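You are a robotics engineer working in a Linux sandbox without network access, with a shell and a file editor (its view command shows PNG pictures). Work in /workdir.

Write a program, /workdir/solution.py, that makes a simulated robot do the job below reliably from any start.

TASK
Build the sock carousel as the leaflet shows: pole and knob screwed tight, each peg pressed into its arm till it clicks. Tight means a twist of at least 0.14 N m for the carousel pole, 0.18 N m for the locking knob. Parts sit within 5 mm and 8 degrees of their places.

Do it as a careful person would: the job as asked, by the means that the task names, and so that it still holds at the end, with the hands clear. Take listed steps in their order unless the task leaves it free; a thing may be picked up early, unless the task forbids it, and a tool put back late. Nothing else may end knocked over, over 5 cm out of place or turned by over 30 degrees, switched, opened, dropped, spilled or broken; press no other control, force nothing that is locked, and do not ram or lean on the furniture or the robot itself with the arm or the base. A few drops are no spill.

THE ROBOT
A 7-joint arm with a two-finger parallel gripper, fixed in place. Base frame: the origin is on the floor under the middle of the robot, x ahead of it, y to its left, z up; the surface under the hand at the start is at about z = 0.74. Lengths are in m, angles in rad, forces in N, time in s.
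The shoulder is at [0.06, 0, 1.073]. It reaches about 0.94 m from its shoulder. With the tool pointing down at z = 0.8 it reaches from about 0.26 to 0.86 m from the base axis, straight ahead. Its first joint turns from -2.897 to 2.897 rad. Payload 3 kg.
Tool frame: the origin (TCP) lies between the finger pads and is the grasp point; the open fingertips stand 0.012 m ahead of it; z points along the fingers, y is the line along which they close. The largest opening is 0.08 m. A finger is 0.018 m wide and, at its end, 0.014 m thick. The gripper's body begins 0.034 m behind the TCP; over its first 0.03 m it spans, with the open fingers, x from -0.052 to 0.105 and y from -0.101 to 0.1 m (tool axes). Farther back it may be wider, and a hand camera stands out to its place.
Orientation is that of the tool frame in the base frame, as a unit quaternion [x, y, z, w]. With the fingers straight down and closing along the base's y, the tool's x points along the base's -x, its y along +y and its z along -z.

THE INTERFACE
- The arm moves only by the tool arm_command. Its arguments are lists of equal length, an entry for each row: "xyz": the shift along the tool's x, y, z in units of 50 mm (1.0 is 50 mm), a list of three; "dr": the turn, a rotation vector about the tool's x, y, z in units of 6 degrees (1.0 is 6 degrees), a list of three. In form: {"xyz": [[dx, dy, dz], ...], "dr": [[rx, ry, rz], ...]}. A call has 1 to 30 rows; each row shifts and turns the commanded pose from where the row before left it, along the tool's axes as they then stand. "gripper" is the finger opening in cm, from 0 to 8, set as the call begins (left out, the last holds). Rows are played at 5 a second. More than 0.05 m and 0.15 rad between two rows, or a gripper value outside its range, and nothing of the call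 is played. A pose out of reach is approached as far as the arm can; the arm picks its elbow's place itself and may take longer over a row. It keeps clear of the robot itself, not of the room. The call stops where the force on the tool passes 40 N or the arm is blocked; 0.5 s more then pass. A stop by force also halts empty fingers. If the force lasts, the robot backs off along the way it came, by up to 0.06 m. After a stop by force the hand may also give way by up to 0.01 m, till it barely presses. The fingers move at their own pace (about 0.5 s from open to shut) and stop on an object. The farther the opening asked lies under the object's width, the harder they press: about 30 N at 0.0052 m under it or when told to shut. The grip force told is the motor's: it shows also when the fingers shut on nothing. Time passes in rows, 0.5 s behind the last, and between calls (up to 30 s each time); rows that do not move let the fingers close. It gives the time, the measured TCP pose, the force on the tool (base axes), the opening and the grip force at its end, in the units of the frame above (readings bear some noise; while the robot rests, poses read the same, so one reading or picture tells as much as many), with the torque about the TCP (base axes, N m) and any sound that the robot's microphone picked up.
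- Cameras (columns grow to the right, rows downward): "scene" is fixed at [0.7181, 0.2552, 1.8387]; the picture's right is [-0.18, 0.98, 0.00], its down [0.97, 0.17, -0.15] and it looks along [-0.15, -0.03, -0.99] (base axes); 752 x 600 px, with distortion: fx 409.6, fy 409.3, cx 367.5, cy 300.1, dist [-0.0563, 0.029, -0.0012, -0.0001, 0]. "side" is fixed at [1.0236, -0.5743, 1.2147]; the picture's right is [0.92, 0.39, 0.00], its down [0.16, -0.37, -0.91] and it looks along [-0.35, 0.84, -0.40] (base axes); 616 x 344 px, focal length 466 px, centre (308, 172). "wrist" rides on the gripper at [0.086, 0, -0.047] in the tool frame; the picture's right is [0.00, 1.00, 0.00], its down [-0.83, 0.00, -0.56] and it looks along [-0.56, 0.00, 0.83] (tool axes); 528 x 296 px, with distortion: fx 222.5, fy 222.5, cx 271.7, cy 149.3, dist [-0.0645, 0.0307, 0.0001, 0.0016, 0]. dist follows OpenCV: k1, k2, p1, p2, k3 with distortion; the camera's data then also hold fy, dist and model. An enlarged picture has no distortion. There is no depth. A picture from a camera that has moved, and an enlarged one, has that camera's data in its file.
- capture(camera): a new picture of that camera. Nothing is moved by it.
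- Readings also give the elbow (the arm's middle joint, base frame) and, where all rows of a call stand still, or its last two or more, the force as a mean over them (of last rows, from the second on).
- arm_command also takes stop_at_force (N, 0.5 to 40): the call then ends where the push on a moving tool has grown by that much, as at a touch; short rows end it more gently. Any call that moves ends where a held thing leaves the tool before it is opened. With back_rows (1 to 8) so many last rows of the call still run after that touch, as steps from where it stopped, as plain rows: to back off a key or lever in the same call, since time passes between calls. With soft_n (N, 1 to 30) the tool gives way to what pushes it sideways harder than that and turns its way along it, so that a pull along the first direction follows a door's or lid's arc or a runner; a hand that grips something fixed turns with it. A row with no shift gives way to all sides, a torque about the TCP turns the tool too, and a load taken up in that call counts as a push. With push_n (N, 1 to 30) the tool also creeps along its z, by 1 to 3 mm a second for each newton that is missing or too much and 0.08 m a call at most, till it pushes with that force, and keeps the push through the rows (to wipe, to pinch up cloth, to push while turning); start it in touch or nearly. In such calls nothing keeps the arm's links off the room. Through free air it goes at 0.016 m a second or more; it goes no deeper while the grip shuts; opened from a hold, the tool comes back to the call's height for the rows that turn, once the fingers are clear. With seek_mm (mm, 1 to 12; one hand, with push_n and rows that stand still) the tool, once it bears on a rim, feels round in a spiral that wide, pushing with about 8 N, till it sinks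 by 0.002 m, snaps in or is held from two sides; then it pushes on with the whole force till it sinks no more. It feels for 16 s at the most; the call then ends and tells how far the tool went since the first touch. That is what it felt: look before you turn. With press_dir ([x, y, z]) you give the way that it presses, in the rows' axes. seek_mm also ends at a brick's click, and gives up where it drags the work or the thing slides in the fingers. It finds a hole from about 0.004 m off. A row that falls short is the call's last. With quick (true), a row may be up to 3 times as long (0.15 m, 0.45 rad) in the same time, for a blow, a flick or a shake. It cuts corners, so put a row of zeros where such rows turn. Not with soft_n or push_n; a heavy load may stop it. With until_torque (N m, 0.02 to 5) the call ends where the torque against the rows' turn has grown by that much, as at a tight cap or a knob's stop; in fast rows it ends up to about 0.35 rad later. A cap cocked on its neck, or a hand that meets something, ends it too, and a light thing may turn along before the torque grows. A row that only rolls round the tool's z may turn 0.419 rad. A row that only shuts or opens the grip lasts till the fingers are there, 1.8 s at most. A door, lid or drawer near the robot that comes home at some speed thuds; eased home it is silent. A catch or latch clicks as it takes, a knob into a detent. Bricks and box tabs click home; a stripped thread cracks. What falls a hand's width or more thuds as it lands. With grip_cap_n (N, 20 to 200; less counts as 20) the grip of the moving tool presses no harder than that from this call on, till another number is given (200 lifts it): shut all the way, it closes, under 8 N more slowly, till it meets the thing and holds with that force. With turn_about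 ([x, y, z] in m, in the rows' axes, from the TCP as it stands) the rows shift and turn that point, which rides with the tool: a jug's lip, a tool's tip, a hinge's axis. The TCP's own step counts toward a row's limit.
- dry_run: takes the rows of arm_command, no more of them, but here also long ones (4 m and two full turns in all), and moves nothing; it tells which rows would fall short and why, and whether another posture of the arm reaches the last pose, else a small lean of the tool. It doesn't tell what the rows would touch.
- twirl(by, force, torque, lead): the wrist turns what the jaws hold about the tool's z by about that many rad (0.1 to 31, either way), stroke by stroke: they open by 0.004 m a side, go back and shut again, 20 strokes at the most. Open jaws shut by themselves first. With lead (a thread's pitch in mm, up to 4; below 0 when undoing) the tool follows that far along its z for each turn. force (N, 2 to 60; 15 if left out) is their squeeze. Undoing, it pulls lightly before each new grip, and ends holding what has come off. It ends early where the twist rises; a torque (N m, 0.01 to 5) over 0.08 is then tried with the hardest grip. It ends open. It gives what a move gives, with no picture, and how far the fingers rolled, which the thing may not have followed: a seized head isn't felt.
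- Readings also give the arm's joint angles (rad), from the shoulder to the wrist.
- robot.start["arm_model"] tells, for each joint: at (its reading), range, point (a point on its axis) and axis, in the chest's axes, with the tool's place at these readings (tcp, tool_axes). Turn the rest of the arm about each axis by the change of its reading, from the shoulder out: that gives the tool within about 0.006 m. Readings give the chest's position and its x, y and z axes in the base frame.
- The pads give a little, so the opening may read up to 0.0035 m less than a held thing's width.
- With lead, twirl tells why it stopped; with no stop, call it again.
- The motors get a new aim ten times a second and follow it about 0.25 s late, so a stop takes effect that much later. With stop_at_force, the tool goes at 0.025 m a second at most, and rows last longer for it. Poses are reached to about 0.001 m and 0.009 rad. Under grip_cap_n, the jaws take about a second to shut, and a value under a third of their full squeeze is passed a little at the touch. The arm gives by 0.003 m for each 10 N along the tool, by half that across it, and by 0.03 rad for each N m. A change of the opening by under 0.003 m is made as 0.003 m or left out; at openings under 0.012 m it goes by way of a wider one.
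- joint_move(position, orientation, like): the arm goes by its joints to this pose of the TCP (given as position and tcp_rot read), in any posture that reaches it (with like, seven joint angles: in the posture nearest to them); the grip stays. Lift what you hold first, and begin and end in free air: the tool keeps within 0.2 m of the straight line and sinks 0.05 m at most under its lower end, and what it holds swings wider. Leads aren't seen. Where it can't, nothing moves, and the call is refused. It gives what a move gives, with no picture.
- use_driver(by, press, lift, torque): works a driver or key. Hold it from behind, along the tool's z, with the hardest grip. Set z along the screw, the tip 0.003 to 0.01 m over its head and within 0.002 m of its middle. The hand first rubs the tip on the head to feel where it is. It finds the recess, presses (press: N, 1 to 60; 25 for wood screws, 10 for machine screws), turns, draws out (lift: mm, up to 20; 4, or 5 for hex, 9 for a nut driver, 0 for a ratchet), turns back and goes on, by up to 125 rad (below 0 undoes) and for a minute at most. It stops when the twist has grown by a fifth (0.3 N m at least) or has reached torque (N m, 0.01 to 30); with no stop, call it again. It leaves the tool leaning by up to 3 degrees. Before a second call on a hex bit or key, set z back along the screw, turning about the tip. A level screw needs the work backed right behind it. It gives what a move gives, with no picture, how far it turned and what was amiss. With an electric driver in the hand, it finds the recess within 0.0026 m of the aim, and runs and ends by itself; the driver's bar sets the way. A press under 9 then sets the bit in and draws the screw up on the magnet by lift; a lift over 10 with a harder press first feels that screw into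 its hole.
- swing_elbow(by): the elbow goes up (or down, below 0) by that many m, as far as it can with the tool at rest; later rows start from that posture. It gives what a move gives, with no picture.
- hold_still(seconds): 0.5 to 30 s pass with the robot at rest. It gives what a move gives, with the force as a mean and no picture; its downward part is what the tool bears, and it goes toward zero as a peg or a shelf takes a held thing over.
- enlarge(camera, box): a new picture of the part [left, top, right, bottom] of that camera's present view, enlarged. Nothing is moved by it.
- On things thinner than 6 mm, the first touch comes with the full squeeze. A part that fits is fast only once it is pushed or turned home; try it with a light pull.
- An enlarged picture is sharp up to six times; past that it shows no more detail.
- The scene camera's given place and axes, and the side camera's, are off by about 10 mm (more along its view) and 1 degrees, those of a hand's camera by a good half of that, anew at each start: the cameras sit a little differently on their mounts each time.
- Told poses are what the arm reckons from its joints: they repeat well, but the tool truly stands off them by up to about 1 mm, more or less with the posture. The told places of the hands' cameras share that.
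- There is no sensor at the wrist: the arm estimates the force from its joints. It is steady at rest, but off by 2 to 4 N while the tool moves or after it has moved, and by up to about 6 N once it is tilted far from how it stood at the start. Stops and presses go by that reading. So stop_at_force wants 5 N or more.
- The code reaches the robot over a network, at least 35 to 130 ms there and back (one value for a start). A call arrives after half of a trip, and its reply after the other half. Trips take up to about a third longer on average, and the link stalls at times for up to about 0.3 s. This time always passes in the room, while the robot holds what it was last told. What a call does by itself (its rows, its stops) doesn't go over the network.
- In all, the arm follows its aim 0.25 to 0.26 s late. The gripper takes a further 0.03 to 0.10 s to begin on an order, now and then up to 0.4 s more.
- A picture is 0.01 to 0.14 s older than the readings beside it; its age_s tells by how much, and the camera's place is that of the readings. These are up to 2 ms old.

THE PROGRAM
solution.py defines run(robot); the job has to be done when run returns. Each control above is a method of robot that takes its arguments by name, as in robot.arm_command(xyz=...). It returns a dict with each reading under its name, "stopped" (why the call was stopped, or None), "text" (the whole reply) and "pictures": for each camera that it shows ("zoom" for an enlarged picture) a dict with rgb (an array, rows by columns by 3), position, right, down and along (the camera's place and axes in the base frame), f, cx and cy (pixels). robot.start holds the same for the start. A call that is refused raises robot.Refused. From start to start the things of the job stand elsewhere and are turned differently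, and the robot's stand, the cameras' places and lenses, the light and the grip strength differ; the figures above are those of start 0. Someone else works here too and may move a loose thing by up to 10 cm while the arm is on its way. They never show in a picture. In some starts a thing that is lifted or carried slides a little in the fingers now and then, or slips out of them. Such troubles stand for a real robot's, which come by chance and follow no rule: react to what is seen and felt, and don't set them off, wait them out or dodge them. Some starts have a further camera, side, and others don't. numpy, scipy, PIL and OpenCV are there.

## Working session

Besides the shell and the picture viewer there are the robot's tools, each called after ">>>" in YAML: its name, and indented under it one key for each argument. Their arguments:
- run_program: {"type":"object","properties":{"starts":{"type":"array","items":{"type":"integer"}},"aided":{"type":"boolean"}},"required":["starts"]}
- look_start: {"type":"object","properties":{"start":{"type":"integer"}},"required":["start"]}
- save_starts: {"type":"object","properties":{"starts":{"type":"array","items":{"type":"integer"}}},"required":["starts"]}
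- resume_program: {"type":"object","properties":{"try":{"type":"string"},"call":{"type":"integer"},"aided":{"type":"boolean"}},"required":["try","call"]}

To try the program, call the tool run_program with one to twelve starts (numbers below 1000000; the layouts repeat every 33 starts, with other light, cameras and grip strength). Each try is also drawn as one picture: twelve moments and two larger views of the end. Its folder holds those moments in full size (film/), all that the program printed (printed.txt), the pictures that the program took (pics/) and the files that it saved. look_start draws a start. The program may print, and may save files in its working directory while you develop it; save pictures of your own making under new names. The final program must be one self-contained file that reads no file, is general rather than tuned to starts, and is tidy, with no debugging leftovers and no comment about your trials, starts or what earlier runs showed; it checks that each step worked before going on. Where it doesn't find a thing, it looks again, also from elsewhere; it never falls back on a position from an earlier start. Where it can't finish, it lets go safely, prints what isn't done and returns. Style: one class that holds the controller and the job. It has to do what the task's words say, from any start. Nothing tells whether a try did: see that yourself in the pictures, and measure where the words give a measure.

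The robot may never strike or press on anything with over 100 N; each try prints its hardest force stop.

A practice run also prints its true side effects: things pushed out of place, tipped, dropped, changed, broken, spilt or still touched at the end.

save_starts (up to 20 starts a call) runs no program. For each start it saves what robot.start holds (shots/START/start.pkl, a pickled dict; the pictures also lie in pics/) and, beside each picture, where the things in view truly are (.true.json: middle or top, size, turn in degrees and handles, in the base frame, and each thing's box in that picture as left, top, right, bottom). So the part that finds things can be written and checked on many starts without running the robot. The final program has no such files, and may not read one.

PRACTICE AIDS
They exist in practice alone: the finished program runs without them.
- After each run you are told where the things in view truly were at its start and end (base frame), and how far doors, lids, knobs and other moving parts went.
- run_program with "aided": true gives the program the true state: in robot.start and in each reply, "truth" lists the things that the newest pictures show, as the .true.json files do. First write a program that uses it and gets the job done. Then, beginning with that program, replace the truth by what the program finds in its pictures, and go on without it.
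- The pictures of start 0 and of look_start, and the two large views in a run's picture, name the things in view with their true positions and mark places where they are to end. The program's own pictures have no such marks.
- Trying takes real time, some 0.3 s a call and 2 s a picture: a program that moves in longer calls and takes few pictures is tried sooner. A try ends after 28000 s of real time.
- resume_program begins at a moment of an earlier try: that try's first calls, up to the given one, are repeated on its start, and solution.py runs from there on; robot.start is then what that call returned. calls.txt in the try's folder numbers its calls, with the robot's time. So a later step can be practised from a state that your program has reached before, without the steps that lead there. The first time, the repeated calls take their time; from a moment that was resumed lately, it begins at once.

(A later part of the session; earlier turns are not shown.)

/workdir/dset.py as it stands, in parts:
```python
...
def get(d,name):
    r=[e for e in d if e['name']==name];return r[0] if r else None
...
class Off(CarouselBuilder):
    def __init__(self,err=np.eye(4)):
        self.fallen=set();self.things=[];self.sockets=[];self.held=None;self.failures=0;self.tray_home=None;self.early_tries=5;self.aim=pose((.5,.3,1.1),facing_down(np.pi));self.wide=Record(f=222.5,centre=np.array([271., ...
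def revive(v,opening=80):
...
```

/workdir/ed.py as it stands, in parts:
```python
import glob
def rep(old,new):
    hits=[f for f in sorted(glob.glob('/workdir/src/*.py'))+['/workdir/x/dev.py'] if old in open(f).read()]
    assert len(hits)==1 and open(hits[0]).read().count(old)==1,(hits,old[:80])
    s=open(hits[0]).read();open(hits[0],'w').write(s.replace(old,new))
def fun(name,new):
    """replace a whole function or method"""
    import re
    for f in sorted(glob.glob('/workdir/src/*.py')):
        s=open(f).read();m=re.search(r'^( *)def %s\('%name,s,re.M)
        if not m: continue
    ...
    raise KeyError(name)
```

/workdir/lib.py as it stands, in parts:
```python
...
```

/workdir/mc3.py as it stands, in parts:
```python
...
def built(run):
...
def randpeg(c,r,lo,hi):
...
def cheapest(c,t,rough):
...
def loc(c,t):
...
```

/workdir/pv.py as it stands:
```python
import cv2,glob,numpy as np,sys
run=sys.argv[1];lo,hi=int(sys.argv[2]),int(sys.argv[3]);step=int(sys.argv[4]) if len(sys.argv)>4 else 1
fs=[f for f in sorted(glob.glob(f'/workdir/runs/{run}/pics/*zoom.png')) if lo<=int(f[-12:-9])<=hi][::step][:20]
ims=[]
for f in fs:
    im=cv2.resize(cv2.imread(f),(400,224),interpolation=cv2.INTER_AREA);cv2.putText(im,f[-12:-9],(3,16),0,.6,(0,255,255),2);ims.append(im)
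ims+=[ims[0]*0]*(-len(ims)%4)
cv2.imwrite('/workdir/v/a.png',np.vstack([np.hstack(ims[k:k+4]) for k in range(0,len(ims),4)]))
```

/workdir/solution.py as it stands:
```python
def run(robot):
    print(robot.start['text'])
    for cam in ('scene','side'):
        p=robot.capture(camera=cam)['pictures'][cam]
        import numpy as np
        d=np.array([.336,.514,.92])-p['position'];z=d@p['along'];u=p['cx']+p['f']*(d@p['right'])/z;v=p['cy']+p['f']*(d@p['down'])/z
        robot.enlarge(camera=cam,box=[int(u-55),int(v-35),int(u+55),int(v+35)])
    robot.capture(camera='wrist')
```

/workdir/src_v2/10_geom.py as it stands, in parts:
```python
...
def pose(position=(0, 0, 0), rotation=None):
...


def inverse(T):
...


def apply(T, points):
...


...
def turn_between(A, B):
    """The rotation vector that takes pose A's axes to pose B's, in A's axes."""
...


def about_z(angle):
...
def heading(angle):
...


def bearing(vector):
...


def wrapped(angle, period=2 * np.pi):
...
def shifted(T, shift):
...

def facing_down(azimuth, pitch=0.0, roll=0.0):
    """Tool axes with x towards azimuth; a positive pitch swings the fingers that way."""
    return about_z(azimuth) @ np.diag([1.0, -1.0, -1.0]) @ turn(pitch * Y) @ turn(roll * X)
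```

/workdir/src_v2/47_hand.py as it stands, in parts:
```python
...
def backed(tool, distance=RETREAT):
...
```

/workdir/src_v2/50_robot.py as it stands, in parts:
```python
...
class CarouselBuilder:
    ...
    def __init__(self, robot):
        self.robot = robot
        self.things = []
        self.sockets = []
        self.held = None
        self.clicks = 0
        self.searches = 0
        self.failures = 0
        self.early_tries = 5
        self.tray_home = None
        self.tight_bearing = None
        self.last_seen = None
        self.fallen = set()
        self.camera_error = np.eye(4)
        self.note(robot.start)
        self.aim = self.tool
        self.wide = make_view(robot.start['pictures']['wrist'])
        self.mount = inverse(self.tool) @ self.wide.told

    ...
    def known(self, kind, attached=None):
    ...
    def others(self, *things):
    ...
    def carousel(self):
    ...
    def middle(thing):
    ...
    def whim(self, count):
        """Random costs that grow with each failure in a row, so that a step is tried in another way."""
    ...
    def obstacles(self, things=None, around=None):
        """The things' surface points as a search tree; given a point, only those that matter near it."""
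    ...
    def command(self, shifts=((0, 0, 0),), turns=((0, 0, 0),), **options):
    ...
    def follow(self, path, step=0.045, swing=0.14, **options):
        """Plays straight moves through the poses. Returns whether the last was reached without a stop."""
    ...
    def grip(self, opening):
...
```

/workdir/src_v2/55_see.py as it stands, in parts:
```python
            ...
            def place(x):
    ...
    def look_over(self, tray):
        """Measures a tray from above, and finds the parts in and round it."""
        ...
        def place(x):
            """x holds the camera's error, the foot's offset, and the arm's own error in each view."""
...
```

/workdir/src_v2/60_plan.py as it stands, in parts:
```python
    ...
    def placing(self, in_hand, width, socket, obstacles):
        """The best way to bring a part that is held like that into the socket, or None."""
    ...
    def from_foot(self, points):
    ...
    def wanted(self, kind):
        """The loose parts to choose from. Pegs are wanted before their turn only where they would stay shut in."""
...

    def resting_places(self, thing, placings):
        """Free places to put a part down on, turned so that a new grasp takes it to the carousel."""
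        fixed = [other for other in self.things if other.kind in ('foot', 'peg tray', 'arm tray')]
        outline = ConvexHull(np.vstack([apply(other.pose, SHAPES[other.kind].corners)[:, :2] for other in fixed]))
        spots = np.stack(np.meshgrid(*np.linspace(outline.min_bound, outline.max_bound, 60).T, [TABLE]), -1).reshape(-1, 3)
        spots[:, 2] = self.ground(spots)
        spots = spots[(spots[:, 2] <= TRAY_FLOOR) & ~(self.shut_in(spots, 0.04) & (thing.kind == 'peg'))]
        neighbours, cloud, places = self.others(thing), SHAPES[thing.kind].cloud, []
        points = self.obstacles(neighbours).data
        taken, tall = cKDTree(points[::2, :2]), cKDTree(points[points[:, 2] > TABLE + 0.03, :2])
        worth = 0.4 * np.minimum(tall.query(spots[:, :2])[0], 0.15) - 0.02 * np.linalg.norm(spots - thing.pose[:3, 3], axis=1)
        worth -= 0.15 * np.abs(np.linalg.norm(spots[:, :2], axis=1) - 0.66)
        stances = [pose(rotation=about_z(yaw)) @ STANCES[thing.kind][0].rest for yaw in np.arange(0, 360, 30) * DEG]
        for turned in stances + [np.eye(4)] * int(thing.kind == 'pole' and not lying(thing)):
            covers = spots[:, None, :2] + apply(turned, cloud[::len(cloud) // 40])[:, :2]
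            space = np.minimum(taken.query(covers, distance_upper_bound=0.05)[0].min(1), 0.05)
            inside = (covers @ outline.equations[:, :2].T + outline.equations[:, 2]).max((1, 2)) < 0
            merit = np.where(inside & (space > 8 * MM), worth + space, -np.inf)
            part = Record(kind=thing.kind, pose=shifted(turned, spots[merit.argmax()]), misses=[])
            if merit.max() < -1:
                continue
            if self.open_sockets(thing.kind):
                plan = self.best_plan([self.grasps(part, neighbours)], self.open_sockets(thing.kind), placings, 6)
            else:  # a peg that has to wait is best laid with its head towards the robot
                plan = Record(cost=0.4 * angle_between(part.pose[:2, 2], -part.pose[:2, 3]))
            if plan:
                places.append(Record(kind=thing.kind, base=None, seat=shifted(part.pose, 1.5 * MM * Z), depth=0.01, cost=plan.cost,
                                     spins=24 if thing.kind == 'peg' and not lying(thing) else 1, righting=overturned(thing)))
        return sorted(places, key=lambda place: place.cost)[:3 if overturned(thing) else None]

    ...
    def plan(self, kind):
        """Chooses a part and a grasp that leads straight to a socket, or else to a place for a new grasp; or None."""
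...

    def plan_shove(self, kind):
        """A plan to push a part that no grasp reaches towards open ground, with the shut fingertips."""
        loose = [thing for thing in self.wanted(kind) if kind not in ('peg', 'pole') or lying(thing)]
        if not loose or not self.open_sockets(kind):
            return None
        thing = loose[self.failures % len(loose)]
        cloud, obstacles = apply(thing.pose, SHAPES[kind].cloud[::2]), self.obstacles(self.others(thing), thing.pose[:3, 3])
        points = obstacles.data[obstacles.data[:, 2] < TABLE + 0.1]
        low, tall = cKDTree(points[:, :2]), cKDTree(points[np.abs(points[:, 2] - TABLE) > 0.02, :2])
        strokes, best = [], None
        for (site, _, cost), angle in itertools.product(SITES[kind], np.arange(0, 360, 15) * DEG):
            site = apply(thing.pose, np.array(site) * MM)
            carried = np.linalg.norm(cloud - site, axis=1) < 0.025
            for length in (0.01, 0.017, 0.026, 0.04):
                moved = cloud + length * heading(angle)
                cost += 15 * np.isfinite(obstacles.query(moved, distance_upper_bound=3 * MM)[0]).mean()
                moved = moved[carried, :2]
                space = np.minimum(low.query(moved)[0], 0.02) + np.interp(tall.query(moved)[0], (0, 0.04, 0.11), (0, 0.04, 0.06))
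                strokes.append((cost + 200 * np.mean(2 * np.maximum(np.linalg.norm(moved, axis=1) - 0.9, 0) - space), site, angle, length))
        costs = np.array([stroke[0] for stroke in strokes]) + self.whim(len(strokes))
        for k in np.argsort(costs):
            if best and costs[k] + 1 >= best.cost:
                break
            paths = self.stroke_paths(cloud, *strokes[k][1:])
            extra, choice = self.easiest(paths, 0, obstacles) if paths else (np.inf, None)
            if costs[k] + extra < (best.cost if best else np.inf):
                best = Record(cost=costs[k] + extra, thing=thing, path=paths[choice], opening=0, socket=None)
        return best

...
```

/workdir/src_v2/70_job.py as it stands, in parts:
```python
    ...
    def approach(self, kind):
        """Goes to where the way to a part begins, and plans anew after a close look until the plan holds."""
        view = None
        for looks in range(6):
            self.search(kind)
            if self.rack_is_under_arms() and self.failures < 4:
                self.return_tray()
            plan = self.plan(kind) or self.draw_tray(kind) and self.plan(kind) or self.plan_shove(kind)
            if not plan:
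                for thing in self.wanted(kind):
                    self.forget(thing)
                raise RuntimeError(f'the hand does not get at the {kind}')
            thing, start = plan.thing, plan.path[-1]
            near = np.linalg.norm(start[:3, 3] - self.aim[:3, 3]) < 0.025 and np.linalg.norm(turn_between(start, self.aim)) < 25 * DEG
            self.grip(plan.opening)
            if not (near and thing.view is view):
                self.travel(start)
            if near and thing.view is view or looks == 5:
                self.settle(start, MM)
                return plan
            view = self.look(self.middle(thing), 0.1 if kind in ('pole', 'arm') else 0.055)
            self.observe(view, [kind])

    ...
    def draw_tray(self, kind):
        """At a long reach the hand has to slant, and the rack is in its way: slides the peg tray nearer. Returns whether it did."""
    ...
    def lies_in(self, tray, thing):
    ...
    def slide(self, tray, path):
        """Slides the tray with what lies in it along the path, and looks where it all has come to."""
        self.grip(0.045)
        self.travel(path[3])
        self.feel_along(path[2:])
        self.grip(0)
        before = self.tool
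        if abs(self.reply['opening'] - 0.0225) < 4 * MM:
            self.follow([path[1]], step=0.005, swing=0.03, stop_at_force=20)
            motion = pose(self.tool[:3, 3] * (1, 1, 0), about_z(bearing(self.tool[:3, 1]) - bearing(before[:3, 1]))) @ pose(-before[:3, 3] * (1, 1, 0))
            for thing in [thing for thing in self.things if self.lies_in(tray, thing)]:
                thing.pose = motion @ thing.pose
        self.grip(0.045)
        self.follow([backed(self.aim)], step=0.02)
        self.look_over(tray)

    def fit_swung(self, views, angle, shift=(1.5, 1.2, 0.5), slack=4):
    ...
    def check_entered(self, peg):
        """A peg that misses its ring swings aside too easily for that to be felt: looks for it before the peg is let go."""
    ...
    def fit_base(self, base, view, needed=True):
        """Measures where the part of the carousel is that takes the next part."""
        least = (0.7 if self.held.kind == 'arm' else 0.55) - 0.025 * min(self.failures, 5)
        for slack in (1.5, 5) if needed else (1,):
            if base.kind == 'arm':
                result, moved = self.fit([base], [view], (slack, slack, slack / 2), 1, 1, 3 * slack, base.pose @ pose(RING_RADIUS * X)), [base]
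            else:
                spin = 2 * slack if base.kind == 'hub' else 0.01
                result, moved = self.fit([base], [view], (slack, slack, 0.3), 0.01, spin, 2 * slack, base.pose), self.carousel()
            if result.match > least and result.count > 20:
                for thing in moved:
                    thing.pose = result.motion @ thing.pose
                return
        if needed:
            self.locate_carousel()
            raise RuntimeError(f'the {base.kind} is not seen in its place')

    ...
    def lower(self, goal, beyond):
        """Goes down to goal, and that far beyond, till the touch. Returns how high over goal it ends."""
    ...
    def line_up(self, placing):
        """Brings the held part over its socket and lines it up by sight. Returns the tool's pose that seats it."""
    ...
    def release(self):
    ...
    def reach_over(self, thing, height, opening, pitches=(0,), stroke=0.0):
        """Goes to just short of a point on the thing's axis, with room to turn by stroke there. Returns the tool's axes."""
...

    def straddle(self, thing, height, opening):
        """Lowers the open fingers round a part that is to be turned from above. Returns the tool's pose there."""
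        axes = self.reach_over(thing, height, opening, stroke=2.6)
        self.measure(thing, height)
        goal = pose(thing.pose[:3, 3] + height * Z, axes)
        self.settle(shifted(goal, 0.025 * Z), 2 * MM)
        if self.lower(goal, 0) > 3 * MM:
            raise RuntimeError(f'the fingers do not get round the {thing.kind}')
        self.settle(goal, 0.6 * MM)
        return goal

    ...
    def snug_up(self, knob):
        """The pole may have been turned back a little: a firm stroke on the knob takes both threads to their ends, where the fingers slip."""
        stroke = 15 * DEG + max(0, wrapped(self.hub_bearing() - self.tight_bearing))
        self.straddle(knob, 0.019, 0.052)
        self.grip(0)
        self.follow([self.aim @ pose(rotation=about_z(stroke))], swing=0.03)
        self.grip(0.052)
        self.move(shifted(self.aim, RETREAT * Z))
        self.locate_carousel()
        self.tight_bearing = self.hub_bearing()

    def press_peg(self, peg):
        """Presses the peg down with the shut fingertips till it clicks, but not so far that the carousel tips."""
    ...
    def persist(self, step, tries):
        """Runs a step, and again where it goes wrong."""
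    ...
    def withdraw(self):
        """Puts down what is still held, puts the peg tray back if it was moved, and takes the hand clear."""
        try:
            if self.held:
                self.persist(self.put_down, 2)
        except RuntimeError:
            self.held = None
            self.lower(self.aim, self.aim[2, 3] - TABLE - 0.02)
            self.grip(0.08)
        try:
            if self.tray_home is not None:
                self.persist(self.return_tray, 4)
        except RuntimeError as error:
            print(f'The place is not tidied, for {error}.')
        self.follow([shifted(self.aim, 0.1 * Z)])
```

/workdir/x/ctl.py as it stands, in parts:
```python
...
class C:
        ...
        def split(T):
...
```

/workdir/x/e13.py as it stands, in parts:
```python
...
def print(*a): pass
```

```bash
cd /workdir && cp /tmp/final_v2.py solution.py; cat > /tmp/t.py <<'E'
import glob,re,numpy as np
from collections import Counter
C=Counter()
for f in sorted(glob.glob('runs/*/debug.txt')):
    txt=open(f).read()
    for m in re.finditer(r'first touch: (\[.*?\])(.*)',txt):
        k=re.findall(r'> attach (\w+)',txt[:m.start()]);k=k[-1] if k else '?'
        why=m.group(2)[19:60];C[k,why]+=1
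        nxt=txt[m.end():].split('\n')[1:5];err=[l for l in nxt if l.startswith('!')]
        if k!='arm' or 'sank' not in why or err: print(f.split('/')[1],k,m.group(1),why,err)
print(C)
E
python3 /tmp/t.py;  ls runs/056_start60/pics | grep zoom.png | cut -c1-3 | tail -62 | tr '\n' ' '; python3 pv.py 056_start60 455 540
```

```text
022_start11 pole [0.0001, -0.0006, 0.0001] it sank and bears again, or is held from  ["! insert RuntimeError('the pole does not go in')"]
022_start11 pole [-0.0004, -0.0008, 0.0002] it sank and bears again, or is held from  ["! insert RuntimeError('the pole does not go in')"]
022_start11 pole [0.0, -0.0001, 0.0] it sank and bears again, or is held from  ["! insert RuntimeError('the pole does not go in')"]
022_start11 pole [-0.0006, -0.0008, 0.0003] it sank and bears again, or is held from  ["! insert RuntimeError('the pole does not go in')"]
022_start11 pole [-0.0007, -0.0009, 0.0004] it sank and bears again, or is held from  ["! insert RuntimeError('the pole does not go in')"]
022_start11 pole [-0.0001, 0.0, 0.0] it sank and bears again, or is held from  ["! insert RuntimeError('the pole does not go in')"]
022_start11 pole [-0.0002, -0.0005, -0.0001]  ["! insert RuntimeError('the pole does not go in')"]
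022_start11 pole [0.0002, -0.0001, 0.0] it sank and bears again, or is held from  ["! insert RuntimeError('the pole does not go in')"]
022_start3 pole [0.0005, -0.0009, -0.0072] it sank and bears again, or is held from  []
023_start11 arm [-0.0021, -0.0019, -0.0006]  []
023_start3 arm [0.0017, -0.0015, -0.0225] he hardest at 40 N stopped in row 2: it s []
023_start3 arm [-0.0004, -0.0041, -0.0223] he hardest at 40 N stopped in row 2: it s []
023_start3 arm [-0.0004, 0.0005, -0.0222] he hardest at 40 N stopped in row 2: it s []
023_start3 arm [0.0006, -0.0017, -0.0008] he hardest at 40 N []
024_start3 arm [-0.0009, 0.0, -0.0021]  []
025_start3 arm [-0.0018, -0.0023, -0.0013]  []
025_start3 peg [0.0025, -0.0016, -0.039] it sank and bears again, or is held from  []
025_start4 arm [0.0003, -0.0017, -0.0002]  []
025_start6 arm [-0.005, -0.0002, -0.0154] it sank and bears again, or is held from  ["! insert RuntimeError('the arm does not go in')"]
025_start6 peg [-0.0007, 0.0006, -0.0007]  ["! insert RuntimeError('the peg does not go in')"]
025_start6 peg [-0.0004, 0.0002, -0.0007]  ["! insert RuntimeError('the peg does not go in')"]
025_start6 peg [0.0003, -0.0002, -0.0009]  ["! insert RuntimeError('the peg does not go in')"]
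025_start6 peg [-0.001, 0.0, -0.0391] it sank and bears again, or is held from  []
025_start6 peg [0.0007, -0.0029, -0.0006]  ["! insert RuntimeError('the peg does not go in')"]
025_start6 peg [0.001, 0.001, -0.0015]  ["! insert RuntimeError('the peg does not go in')"]
025_start6 peg [-0.0041, -0.0001, -0.0388] it sank and bears again, or is held from  []
026_start0 pole [0.0, -0.0002, 0.0] it sank and bears again, or is held from  []
026_start5 arm [-0.0004, 0.0012, -0.0003]  []
027_start17 knob [-0.0005, 0.0, 0.0] it sank and bears again, or is held from  []
027_start18 arm [-0.0004, -0.0009, -0.0003]  []
027_start4 arm [0.0029, -0.0019, 0.0]  []
027_start4 arm [0.0002, -0.002, -0.0013]  []
027_start7 arm [-0.0023, -0.0024, -0.0007]  []
028_start13 arm [0.0021, 0.0015, -0.0134] it sank and bears again, or is held from  ["! insert RuntimeError('the arm does not go in')"]
028_start13 arm [0.0009, 0.0021, -0.0138] it sank and bears again, or is held from  ["! insert RuntimeError('the arm does not go in')"]
028_start13 arm [0.0006, -0.0024, -0.0005]  []
028_start16 peg [0.0006, 0.0021, -0.0398] it sank and bears again, or is held from  []
029_start37 knob [0.0002, -0.0001, -0.0001]  []
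029_start37 peg [-0.0009, -0.0016, -0.0396] it sank and bears again, or is held from  []
029_start38 pole [-0.0017, -0.0011, -0.0071] it sank and bears again, or is held from  []
029_start46 arm [-0.0007, -0.0002, -0.0126] it sank and bears again, or is held from  ["! insert RuntimeError('the arm does not go in')"]
029_start46 arm [-0.0011, 0.0004, -0.0012] it sank and bears again, or is held from  ["! insert RuntimeError('the arm does not go in')"]
029_start46 arm [0.0002, -0.0027, -0.0016]  []
029_start46 peg [-0.0024, 0.0019, -0.0425] it sank and bears again, or is held from  []
031_start41 arm [0.0, -0.0034, 0.0003]  []
032_start34 hub [-0.0007, -0.0006, -0.0098] it sank and bears again, or is held from  []
032_start34 arm [-0.0015, -0.0018, -0.0007]  []
032_start34 arm [0.0006, -0.0011, 0.0007]  []
032_start34 peg [-0.0005, -0.0023, -0.0003]  ["! insert RuntimeError('the peg does not go in')"]
032_start34 peg [0.0002, -0.0012, -0.0384] it sank and bears again, or is held from  []
032_start35 arm [-0.0004, -0.0023, -0.0007]  []
032_start36 knob [-0.0009, -0.0007, -0.0056] it sank and bears again, or is held from  []
032_start39 arm [0.0018, -0.0035, -0.0005]  []
032_start39 arm [0.0011, -0.0003, -0.0011]  []
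032_start42 hub [-0.0008, -0.0012, -0.0202] it sank and bears again, or is held from  []
032_start44 peg [0.0003, 0.0019, -0.0398] it sank and bears again, or is held from  []
032_start47 arm [0.0002, -0.0007, -0.0002]  []
035_start49 peg [-0.0007, 0.0004, -0.0362] it sank and bears again, or is held from  []
035_start51 arm [-0.0008, -0.0014, -0.0005]  []
035_start52 peg [-0.0006, -0.0016, -0.0389] it sank and bears again, or is held from  []
035_start66 arm [-0.0003, -0.001, 0.0]  []
035_start70 pole [-0.0028, -0.0005, -0.0069] it sank and bears again, or is held from  []
035_start70 arm [0.0027, -0.002, -0.0005]  ["! insert RuntimeError('the arm does not go in')"]
035_start71 arm [0.0001, -0.0051, 0.0]  []
035_start73 hub [-0.0008, -0.0001, -0.0003] it sank and bears again, or is held from  []
035_start73 arm [0.0008, -0.0012, -0.0005]  []
036_start75 hub [0.0008, 0.001, -0.0124] it sank and bears again, or is held from  []
036_start75 peg [0.0067, -0.0011, -0.0057] it sank and bears again, or is held from  ["! insert RuntimeError('the peg does not go in')"]
036_start79 hub [0.0002, -0.0002, -0.0001] it sank and bears again, or is held from  []
036_start79 peg [-0.0002, 0.0013, -0.0371] it sank and bears again, or is held from  []
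036_start81 arm [0.0001, -0.0024, -0.0002]  []
036_start82 peg [-0.0016, 0.0024, -0.0389] it sank and bears again, or is held from  []
036_start82 peg [-0.0019, 0.0012, -0.0227] it sank and bears again, or is held from  ["! insert RuntimeError('the peg does not go in')"]
036_start82 peg [-0.0008, -0.0049, -0.0335] it sank and bears again, or is held from  []
038_start100 arm [0.0018, 0.0008, -0.0002]  []
038_start103 pole [-0.0024, -0.0005, -0.0069] it sank and bears again, or is held from  []
038_start104 pole [0.0003, -0.0009, -0.007] it sank and bears again, or is held from  []
038_start105 arm [-0.0015, -0.0019, -0.0006]  []
038_start69 arm [-0.0032, -0.0008, -0.0002]  []
038_start82 peg [-0.0001, -0.003, -0.0189] it sank and bears again, or is held from  ["! insert RuntimeError('the peg does not go in')"]
038_start82 peg [-0.0028, -0.0011, -0.0005]  ["! insert RuntimeError('the peg does not go in')"]
038_start82 peg [-0.0013, 0.0001, -0.04] it sank and bears again, or is held from  []
038_start83 arm [-0.0012, -0.0017, -0.0008]  []
038_start83 arm [-0.0018, 0.0001, -0.0019]  ["! insert RuntimeError('the arm does not go in')"]
038_start83 arm [0.0012, 0.0021, -0.0012]  ["! insert RuntimeError('the arm does not go in')"]
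038_start83 arm [0.0002, 0.006, -0.0004]  ["! insert RuntimeError('the arm does not go in')"]
038_start83 arm [0.0017, -0.0034, -0.0001]  ["! insert RuntimeError('the arm does not go in')"]
038_start83 arm [0.0036, -0.001, -0.0001]  ["! insert RuntimeError('the arm does not go in')"]
038_start83 arm [0.0021, 0.0021, -0.0005]  ["! insert RuntimeError('the arm does not go in')"]
038_start83 arm [-0.0013, 0.0002, -0.0012]  ["! insert RuntimeError('the arm does not go in')"]
038_start83 arm [0.0013, 0.0026, -0.0011]  ["! insert RuntimeError('the arm does not go in')"]
038_start83 arm [-0.0051, -0.0004, -0.0007]  ["! insert RuntimeError('the arm does not go in')"]
038_start83 arm [-0.0003, 0.0009, -0.0016]  ["! insert RuntimeError('the arm does not go in')"]
038_start83 arm [-0.0028, 0.0012, -0.0018]  ["! insert RuntimeError('the arm does not go in')"]
038_start85 arm [-0.0014, -0.0036, 0.0006]  []
038_start85 peg [0.001, -0.0011, -0.0377] it sank and bears again, or is held from  []
039_start107 arm [-0.0019, 0.0017, -0.0005]  []
039_start108 hub [-0.0003, -0.0006, -0.0066] it sank and bears again, or is held from  []
039_start108 arm [0.0025, -0.0024, -0.0008]  []
039_start108 arm [-0.0003, -0.002, -0.0012]  []
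039_start109 knob [-0.0017, 0.0001, 0.0]  []
039_start111 arm [0.0001, -0.0012, 0.0]  []
039_start112 arm [-0.0006, -0.002, -0.0007]  []
039_start83 pole [0.0021, 0.0023, -0.007] it sank and bears again, or is held from  []
049_start114 arm [0.0002, -0.0037, -0.0001]  []
049_start114 arm [0.0009, -0.0021, -0.0003]  []
049_start114 peg [0.001, 0.0008, -0.0393] it sank and bears again, or is held from  []
049_start116 pole [0.0017, 0.0012, -0.0071] it sank and bears again, or is held from  []
049_start116 arm [0.0025, -0.0015, -0.0001]  []
049_start118 arm [-0.0011, 0.0016, -0.0001]  []
049_start118 peg [0.0023, -0.001, -0.0385] it sank and bears again, or is held from  []
049_start132 arm [-0.002, -0.0003, -0.0009]  []
049_start133 arm [0.0014, 0.0005, -0.0002]  []
049_start133 arm [-0.0007, -0.0025, -0.0006]  []
049_start133 arm [0.0004, -0.0011, -0.0005]  []
049_start135 arm [-0.0041, -0.0021, -0.0007]  []
049_start136 arm [-0.0004, -0.002, -0.0004]  []
051_start24 arm [-0.0022, -0.004, -0.0007]  []
051_start24 peg [0.001, 0.0022, -0.0044] it sank and bears again, or is held from  ["! insert RuntimeError('the peg does not go in')"]
053_start55 arm [-0.0013, 0.0009, -0.0021]  []
053_start55 peg [-0.003, -0.0022, -0.0425] it sank and bears again, or is held from  []
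055_start57 peg [-0.0033, 0.0017, -0.0313] it sank and bears again, or is held from  []
055_start57 peg [-0.0027, 0.0019, -0.0318] it sank and bears again, or is held from  []
Counter({('arm', 'it sank and bears again, or is held from '): 124, ('arm', ''): 57, ('peg', 'it sank and bears again, or is held from '): 24, ('pole', 'it sank and bears again, or is held from '): 15, ('peg', ''): 7, ('hub', 'it sank and bears again, or is held from '): 6, ('arm', 'he hardest at 40 N stopped in row 2: it s'): 3, ('knob', 'it sank and bears again, or is held from '): 2, ('knob', ''): 2, ('pole', ''): 1, ('arm', 'he hardest at 40 N'): 1})
234 244 247 256 257 259 260 266 271 280 282 288 291 301 310 312 321 324 333 335 338 341 352 357 364 366 369 372 385 389 405 411 414 416 419 422 433 436 439 441 443 447 467 473 477 479 485 488 500 503 515 517 519 523 525 527 530 532 536 539 541 551 
```

```bash
cd /workdir && cat > /tmp/t.py <<'E'
import glob,re,numpy as np
A=[];B=[]
for f in sorted(glob.glob('runs/0[3-5]*/debug.txt')):
    txt=open(f).read()
    for m in re.finditer(r'\n   \.\d+ [\d.]+ \[(.*?)\] F \[(.*?)\].*\n   \.\d+ [\d.]+ \[(.*?)\].*first touch: \[(.*?)\](.*)',txt):
        k=re.findall(r'> attach (\w+)',txt[:m.start()]);k=k[-1] if k else '?'
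        if k!='arm' or 'start83' in f: continue
        z0,z1=float(m.group(1).split()[2]),float(m.group(3).split()[2])
        (A if 'sank' in m.group(5) else B).append((round(z0-z1,1),float(m.group(2).split(',')[2])))
print(sorted(A)[::4]);print(sorted(B))
E
python3 /tmp/t.py
```

```text
[(16.9, -0.2), (21.8, 0.0), (21.9, 1.4), (22.0, 3.3), (22.1, 1.9), (22.2, 1.4), (22.2, 2.3), (22.3, -0.7), (22.3, 0.7), (22.3, 1.3), (22.3, 1.9), (22.4, 1.0), (22.4, 3.1), (22.5, 0.1), (22.5, 1.1), (22.6, 0.6), (22.8, 1.7)]
[(0.5, 0.7), (20.8, 2.1), (21.1, -1.5), (21.3, -0.1), (21.4, 0.9), (21.6, -0.4), (21.6, 0.7), (21.6, 1.2), (21.7, 0.4), (21.8, 1.5), (21.8, 1.7), (22.0, -1.6), (22.0, -0.5), (22.0, -0.1), (22.0, 0.1), (22.1, -0.5), (22.2, -1.0), (22.2, 2.1), (22.3, -0.2), (22.3, 0.5), (22.3, 1.7), (22.4, 1.5), (22.4, 2.2), (22.5, -2.2), (22.6, -2.3), (22.6, -1.1), (22.6, -0.8), (22.6, 1.2), (22.8, 2.1), (22.8, 2.3), (23.0, 0.4), (23.1, 1.8), (23.5, 1.7), (24.1, 1.7)]
```

View /workdir/v/a.png

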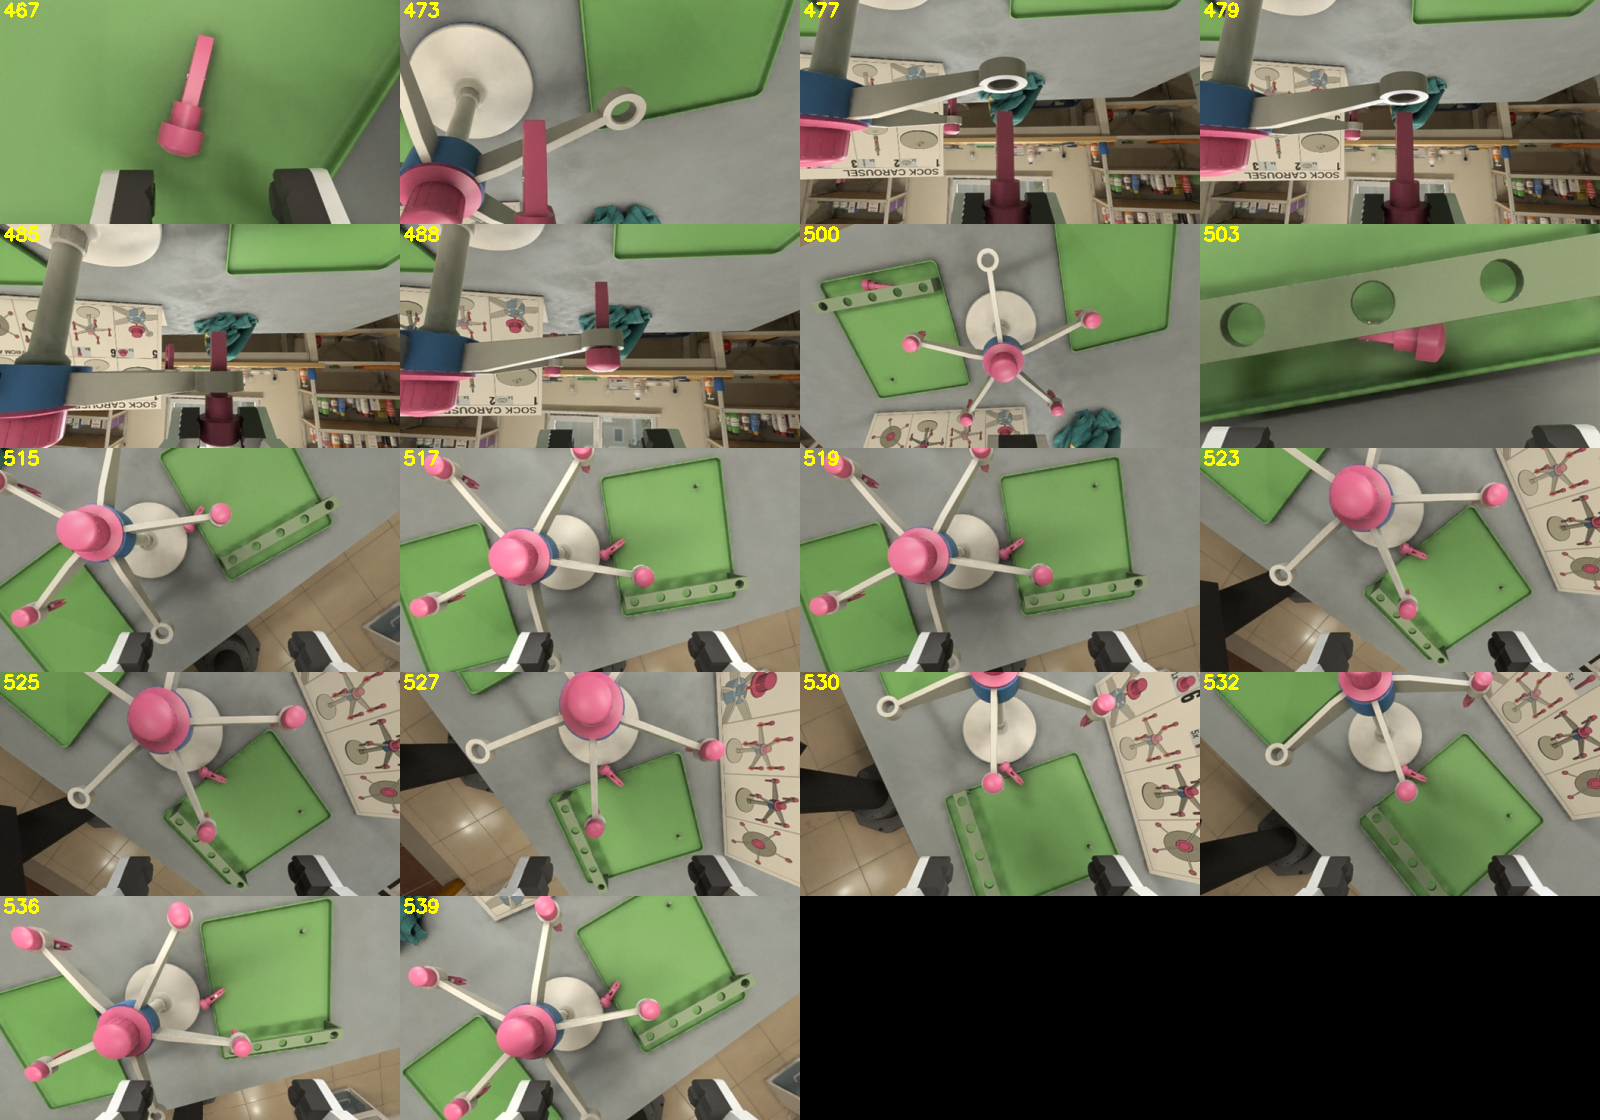

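```bash
cd /workdir && sed -n 462,480p runs/056_start60/calls.txt | awk '{printf "%s %s %s; ", $1,$2,substr($4,1,3)}'; cat > /tmp/e.py <<'E'
from ed import *
fun('insert','''
    def seek(self, goal):
        """Lets the held part sink under a light push, feeling round for the hole if it bears on the rim."""
        down = (self.aim[:3, :3].T @ -Z).tolist()
        self.command([(0, 0, 0)] * 12, [(0, 0, 0)] * 12, push_n=5, press_dir=down)
        if self.tool[2, 3] > goal[2, 3] + 3.5 * MM:
            start = self.tool
            self.command([(0, 0, 0)] * 2, [(0, 0, 0)] * 2, push_n=6, seek_mm=min(2 + self.held.setbacks, 4), press_dir=down)
            if not self.reply['stopped']:  # a search that finds nothing ends off to one side
                self.follow([shifted(self.aim, (start - self.tool)[:3, 3] * (1, 1, 0))], step=0.002, stop_at_force=9)
        if self.tool[2, 3] < goal[2, 3] - 15 * MM or np.linalg.norm((self.tool - goal)[:2, 3]) > 8 * MM:
            raise RuntimeError(f'the {self.held.kind} has slid off its socket')
        return shifted(goal, (self.tool - goal)[:3, 3] * (1, 1, 0))

    def insert(self, placing):
        """Lets the held part go in its socket, feeling for the hole if need be; lifts it clear if that fails."""
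        thing, beyond = self.held, 0 if self.held.kind == 'peg' else 3 * MM
        thing.setbacks, self.clicks = thing.setbacks + 1, 0
        try:
            goal = self.line_up(placing)
            if self.lower(goal, beyond) > 3.5 * MM and self.lower(self.seek(goal), beyond) > 3.5 * MM:
                raise RuntimeError(f'the {thing.kind} does not go in')
            if thing.kind == 'peg':
                self.check_entered(thing)
        except RuntimeError:
            rise = placing.tool[2, 3] + placing.socket.depth + HOVER - self.aim[2, 3]
            self.follow([shifted(self.aim, max(0, rise) * Z)], step=0.005)
            if self.held:
                raise
            self.grip(0.08)  # it has slipped out, and may have dropped into its socket
        else:
            self.release()
''')
rep('''feeling round for the hole if it bears on the rim."""''','''feeling round for the hole if need be. Returns goal, moved to that place."""''')
rep("""            plan = self.plan(kind) or self.draw_tray(kind) and self.plan(kind) or self.plan_shove(kind)
""","""            plan = (self.plan(kind) or self.shift_carousel(kind) and self.plan(kind)
                    or self.draw_tray(kind) and self.plan(kind) or self.plan_shove(kind))
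""")
rep("""        self.tray_home = None
        self.tight_bearing = None
""","""        self.tray_home = None
        self.foot_home = None
        self.tight_bearing = None
""")
rep("""        fixed = [other for other in self.things if other.kind in ('foot', 'peg tray', 'arm tray')]
        outline = ConvexHull(np.vstack([apply(other.pose, SHAPES[other.kind].corners)[:, :2] for other in fixed]))
""","""        outline = self.work_area()
""")
rep("""    def resting_places(self, thing, placings):
""",'''    def work_area(self):
        """The outline round the trays and the foot, within which there is surely table."""
        fixed = [thing for thing in self.things if thing.kind in ('foot', 'peg tray', 'arm tray')]
        return ConvexHull(np.vstack([apply(thing.pose, SHAPES[thing.kind].corners)[:, :2] for thing in fixed]))

    def resting_places(self, thing, placings):
''')
rep("""    def plan_shove(self, kind):
""",'''    def foot_places(self, peg):
        """Poses to which the foot has a free way: its own place if it has left that, then those that lay the peg most open."""
        foot, outline, beside = self.known('foot')[0], self.work_area().equations, self.obstacles(self.others(*self.carousel()))
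        low = cKDTree(beside.data[(beside.data[:, 2] < TABLE + 0.04) & (self.from_foot(beside.data) > 0.075), :2])
        home, goals, merits = foot.pose if self.foot_home is None else self.foot_home, [], []
        arms = np.vstack([apply(inverse(foot.pose) @ arm.pose, SHAPES['arm'].cloud[::20]) for arm in self.known('arm', True)])
        for length, angle in [(0, 0), *itertools.product((0.04, 0.08, 0.11), np.arange(0, 360, 15) * DEG)]:
            centre = home[:3, 3] + length * heading(angle)
            turned = [pose(centre, about_z(spin * DEG) @ foot.pose[:3, :3]) for spin in range(-36, 36, 9)]
            spaces = [np.linalg.norm((apply(T, arms) - self.middle(peg))[:, :2], axis=1).min() for T in turned]
            gaps = low.query(np.linspace(foot.pose[:2, 3], centre[:2], 20))[0]
            free = gaps.min() > min(gaps[0] - MM, 0.085) and beside.query(centre + 0.15 * Z)[0] > 0.09
            if free and (outline @ (*centre[:2], 1)).max() < -0.04 and 0.4 < np.linalg.norm(centre[:2]) < 0.8:
                if beside.query(np.vstack([apply(T, arms) for T in turned]))[0].min() > 0.02:
                    goals.append(turned[np.argmax(spaces)])
                    merits.append(max(spaces) + (length == 0 and self.foot_home is not None))
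        return [goals[k] for k in np.argsort(0.03 * self.whim(len(goals)) - merits)]

    def plan_shove(self, kind):
''')
rep("""            motion = pose(self.tool[:3, 3] * (1, 1, 0), about_z(bearing(self.tool[:3, 1]) - bearing(before[:3, 1]))) @ pose(-before[:3, 3] * (1, 1, 0))
            for thing in [thing for thing in self.things if self.lies_in(tray, thing)]:
                thing.pose = motion @ thing.pose
        self.grip(0.045)
        self.follow([backed(self.aim)], step=0.02)
        self.look_over(tray)
""",'''            displace([thing for thing in self.things if self.lies_in(tray, thing)], level_motion(before, self.tool))
        self.grip(0.045)
        self.follow([backed(self.aim)], step=0.02)
        self.look_over(tray)

    def shift_carousel(self, kind):
        """Sets the carousel aside where its arms keep the hand from a peg. Returns whether it did."""
        pegs = [peg for peg in self.wanted(kind) if self.from_foot(self.middle(peg)) < 0.22 or self.foot_home is not None]
        if self.tight_bearing is None or not pegs:
            return False
        start = self.known('foot')[0].pose
        for goal in self.foot_places(pegs[0])[:8:2]:
            displace(self.carousel(), goal @ inverse(start))
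            helps = self.plan(kind)
            displace(self.carousel(), start @ inverse(goal))
            if helps:
                self.foot_home = start if self.foot_home is None else self.foot_home
                self.carry_carousel(goal)
                return True
        return False

    def return_carousel(self):
        """Puts the carousel back where it stood."""
        self.carry_carousel(self.foot_home)
        if np.linalg.norm((self.known('foot')[0].pose - self.foot_home)[:2, 3]) > 0.01:
            raise RuntimeError('the carousel is not back in its place')

    def carry_carousel(self, goal):
        """Takes the carousel by its knob, barely off the table, to where its foot has the goal pose."""
        foot, lift = self.known('foot')[0], 10 * MM * Z
        start = self.straddle(self.known('knob', True)[0], 0.019, 0.052, -turn_between(foot.pose, goal)[2])
        self.grip(0)
        before = self.tool
        if self.follow([shifted(start, lift)], step=0.002):
            self.follow([shifted(level_motion(foot.pose, goal) @ start, lift)], step=0.005, swing=0.03, stop_at_force=12)
        self.follow([shifted(self.aim, (start - self.aim)[2, 3] * Z)], step=0.002)
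        displace(self.carousel(), level_motion(before, self.tool))
        self.leave_knob()
''')
rep("""    def straddle(self, thing, height, opening):
        \"\"\"Lowers the open fingers round a part that is to be turned from above. Returns the tool's pose there.\"\"\"
        axes = self.reach_over(thing, height, opening, stroke=2.6)
""","""    def straddle(self, thing, height, opening, stroke=2.6):
        \"\"\"Lowers the open fingers round a part that is to be turned from above. Returns the tool's pose there.\"\"\"
        axes = self.reach_over(thing, height, opening, stroke=stroke)
""")
rep("""swing=0.03)
        self.grip(0.052)
""",'''swing=0.03)
        self.leave_knob()

    def leave_knob(self):
        """Lets go of the tight knob, and notes how the carousel stands."""
        self.grip(0.052)
''')
rep("""def facing_down(""",'''def level_motion(A, B):
    """The shift and turn on the table that take pose A towards pose B."""
    return pose(B[:3, 3] * (1, 1, 0), about_z(bearing(B[:3, 1]) - bearing(A[:3, 1]))) @ pose(-A[:3, 3] * (1, 1, 0))


def displace(things, motion):
    for thing in things:
        thing.pose = motion @ thing.pose


def facing_down(''')
rep("""                for thing in moved:
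                    thing.pose = result.motion @ thing.pose
                return
""","""                return displace(moved, result.motion)
""")
rep("""        \"\"\"Puts down what is still held, puts the peg tray back if it was moved, and takes the hand clear.\"\"\"""","""        \"\"\"Puts down what is still held, puts back what was set aside, and takes the hand clear.\"\"\"""")
rep("""                self.persist(self.return_tray, 4)
""","""                self.persist(self.return_tray, 4)
            if self.foot_home is not None:
                self.persist(self.return_carousel, 4)
""")
E
PYTHONPATH=$PYTHONPATH:. python3 /tmp/e.py; sed -i 's/self.tray_home=None;/self.tray_home=self.foot_home=None;/' dset.py
cat > mc4.py <<'E'
from mc3 import *
tot={}
for run in sys.argv[4:]:
    c=built(run);r=np.random.default_rng(int(run.split('start')[1]));base=list(c.things);foot=c.known('foot')[0];f=foot.pose[:3,3]
    print(run,'foot at %.2f'%np.linalg.norm(f[:2]))
    for i in range(int(sys.argv[1])):
        c.things=base;t=Record(kind='peg',pose=randpeg(c,r,float(sys.argv[2]),float(sys.argv[3])),attached=False,misses=[],view=None);c.things=base+[t];o=[i,loc(c,t)];t0=time.time()
        ok=lambda:cheapest(c,t,0)<99 or cheapest(c,t,1)<99
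        res='direct' if ok() else 'fail'
        if res=='fail':
            G=c.foot_places(t);o.append('n%d'%len(G));start=foot.pose
            for g in G[:8:2]:
                displace(c.carousel(),g@inverse(start));k=ok();displace(c.carousel(),start@inverse(g));d=(g-start)[:3,3]
                o.append('%d@%d/%d'%(np.linalg.norm(d)*1e3+.5,wrapped(bearing(d)-bearing(f))/DEG,turn_between(start,g)[2]/DEG))
                if k: res='moved';break
        tot[res]=tot.get(res,0)+1
        if res!='direct': print(' ',res,*o,'%.0fs'%(time.time()-t0),flush=True)
print(tot)
E
(OMP_NUM_THREADS=1 timeout 500 python3 mc4.py 10 .06 .18 049_start114 049_start116 049_start117 049_start134 > /tmp/m1.txt 2>&1 &) ; OMP_NUM_THREADS=1 timeout 500 python3 mc4.py 10 .06 .18 049_start115 049_start132 049_start118 049_start133 053_start54 > /tmp/m2.txt 2>&1; cat /tmp/m1.txt /tmp/m2.txt
```

```text
462 1244.7 arm; 463 1246.9 arm; 464 1248.4 arm; 465 1252.2 arm; 466 1256.5 arm; 467 1257.7 arm; 468 1264.5 arm; 469 1271.2 arm; 470 1273.6 arm; 471 1273.7 enl; 472 1298.5 arm; 473 1298.6 enl; 474 1323.2 arm; 475 1323.3 enl; 476 1353.3 arm; 477 1356.7 arm; 478 1356.9 enl; 479 1382.8 arm; 480 1383.0 enl; 049_start114 foot at 0.75
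  fail 0 t(162,0)h(144,19) n49 110@173/0 110@-141/17 110@158/-8 80@173/0 2s
  fail 3 t(108,6)h(134,27) n40 110@-156/17 110@-141/26 110@-126/26 110@158/0 5s
  moved 6 t(91,39)h(88,71) n32 110@-126/-17 1s
  moved 7 t(79,22)h(59,-17) n34 110@-171/0 1s
  fail 8 t(211,10)h(170,1) n49 110@-171/0 110@-156/8 110@-141/8 80@-171/0 1s
  fail 9 t(132,-11)h(93,5) n34 110@173/-8 110@158/-17 110@-141/17 110@-126/17 7s
049_start116 foot at 0.58
  moved 2 t(100,-176)h(97,153) n38 110@-6/17 2s
  moved 5 t(113,-36)h(89,-62) n27 110@173/-26 1s
  moved 7 t(169,44)h(131,31) n45 110@-141/-35 1s
049_start117 foot at 0.59
  moved 5 t(108,42)h(121,17) n33 110@-178/8 2s
  moved 7 t(160,23)h(144,4) n42 110@-178/0 2s
  moved 8 t(122,14)h(107,-10) n29 110@-163/0 2s
  moved 9 t(66,88)h(68,43) n31 110@-118/-17 1s
049_start134 foot at 0.60
  moved 3 t(107,-176)h(102,155) n40 110@-24/8 4s
049_start115 foot at 0.59
  moved 3 t(132,-10)h(111,11) n42 110@-175/0 3s
  moved 8 t(107,-15)h(139,-34) n43 110@169/-26 1s
049_start132 foot at 0.66
  moved 0 t(42,-72)h(88,-95) n35 110@83/-26 1s
  moved 1 t(164,-67)h(168,-85) n60 110@98/-17 3s
049_start118 foot at 0.57
  moved 9 t(117,-108)h(93,-133) n40 110@34/0 1s
049_start133 foot at 0.60
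  moved 7 t(142,-94)h(176,-80) n49 110@42/-35 2s
053_start54 foot at 0.73
  fail 0 t(158,-28)h(121,-13) n38 110@176/-17 110@-168/-8 110@-153/0 80@146/-26 6s
  fail 1 t(133,14)h(144,-6) n44 110@176/-8 110@161/-17 110@146/-17 110@-123/17 3s
  moved 2 t(109,24)h(68,8) n36 110@-168/8 2s
  moved 3 t(82,-131)h(115,-108) n22 80@86/-35 2s
  fail 4 t(126,0)h(169,-10) n43 110@161/-17 110@-168/-8 110@-153/0 80@161/-17 2s
  moved 6 t(174,62)h(176,45) n44 110@-123/-26 2s
  moved 7 t(61,73)h(69,119) n26 110@-108/8 1s
  moved 8 t(46,-42)h(90,-26) n33 110@146/-35 1s
{'direct': 36, 'moved': 11, 'fail': 3}
```

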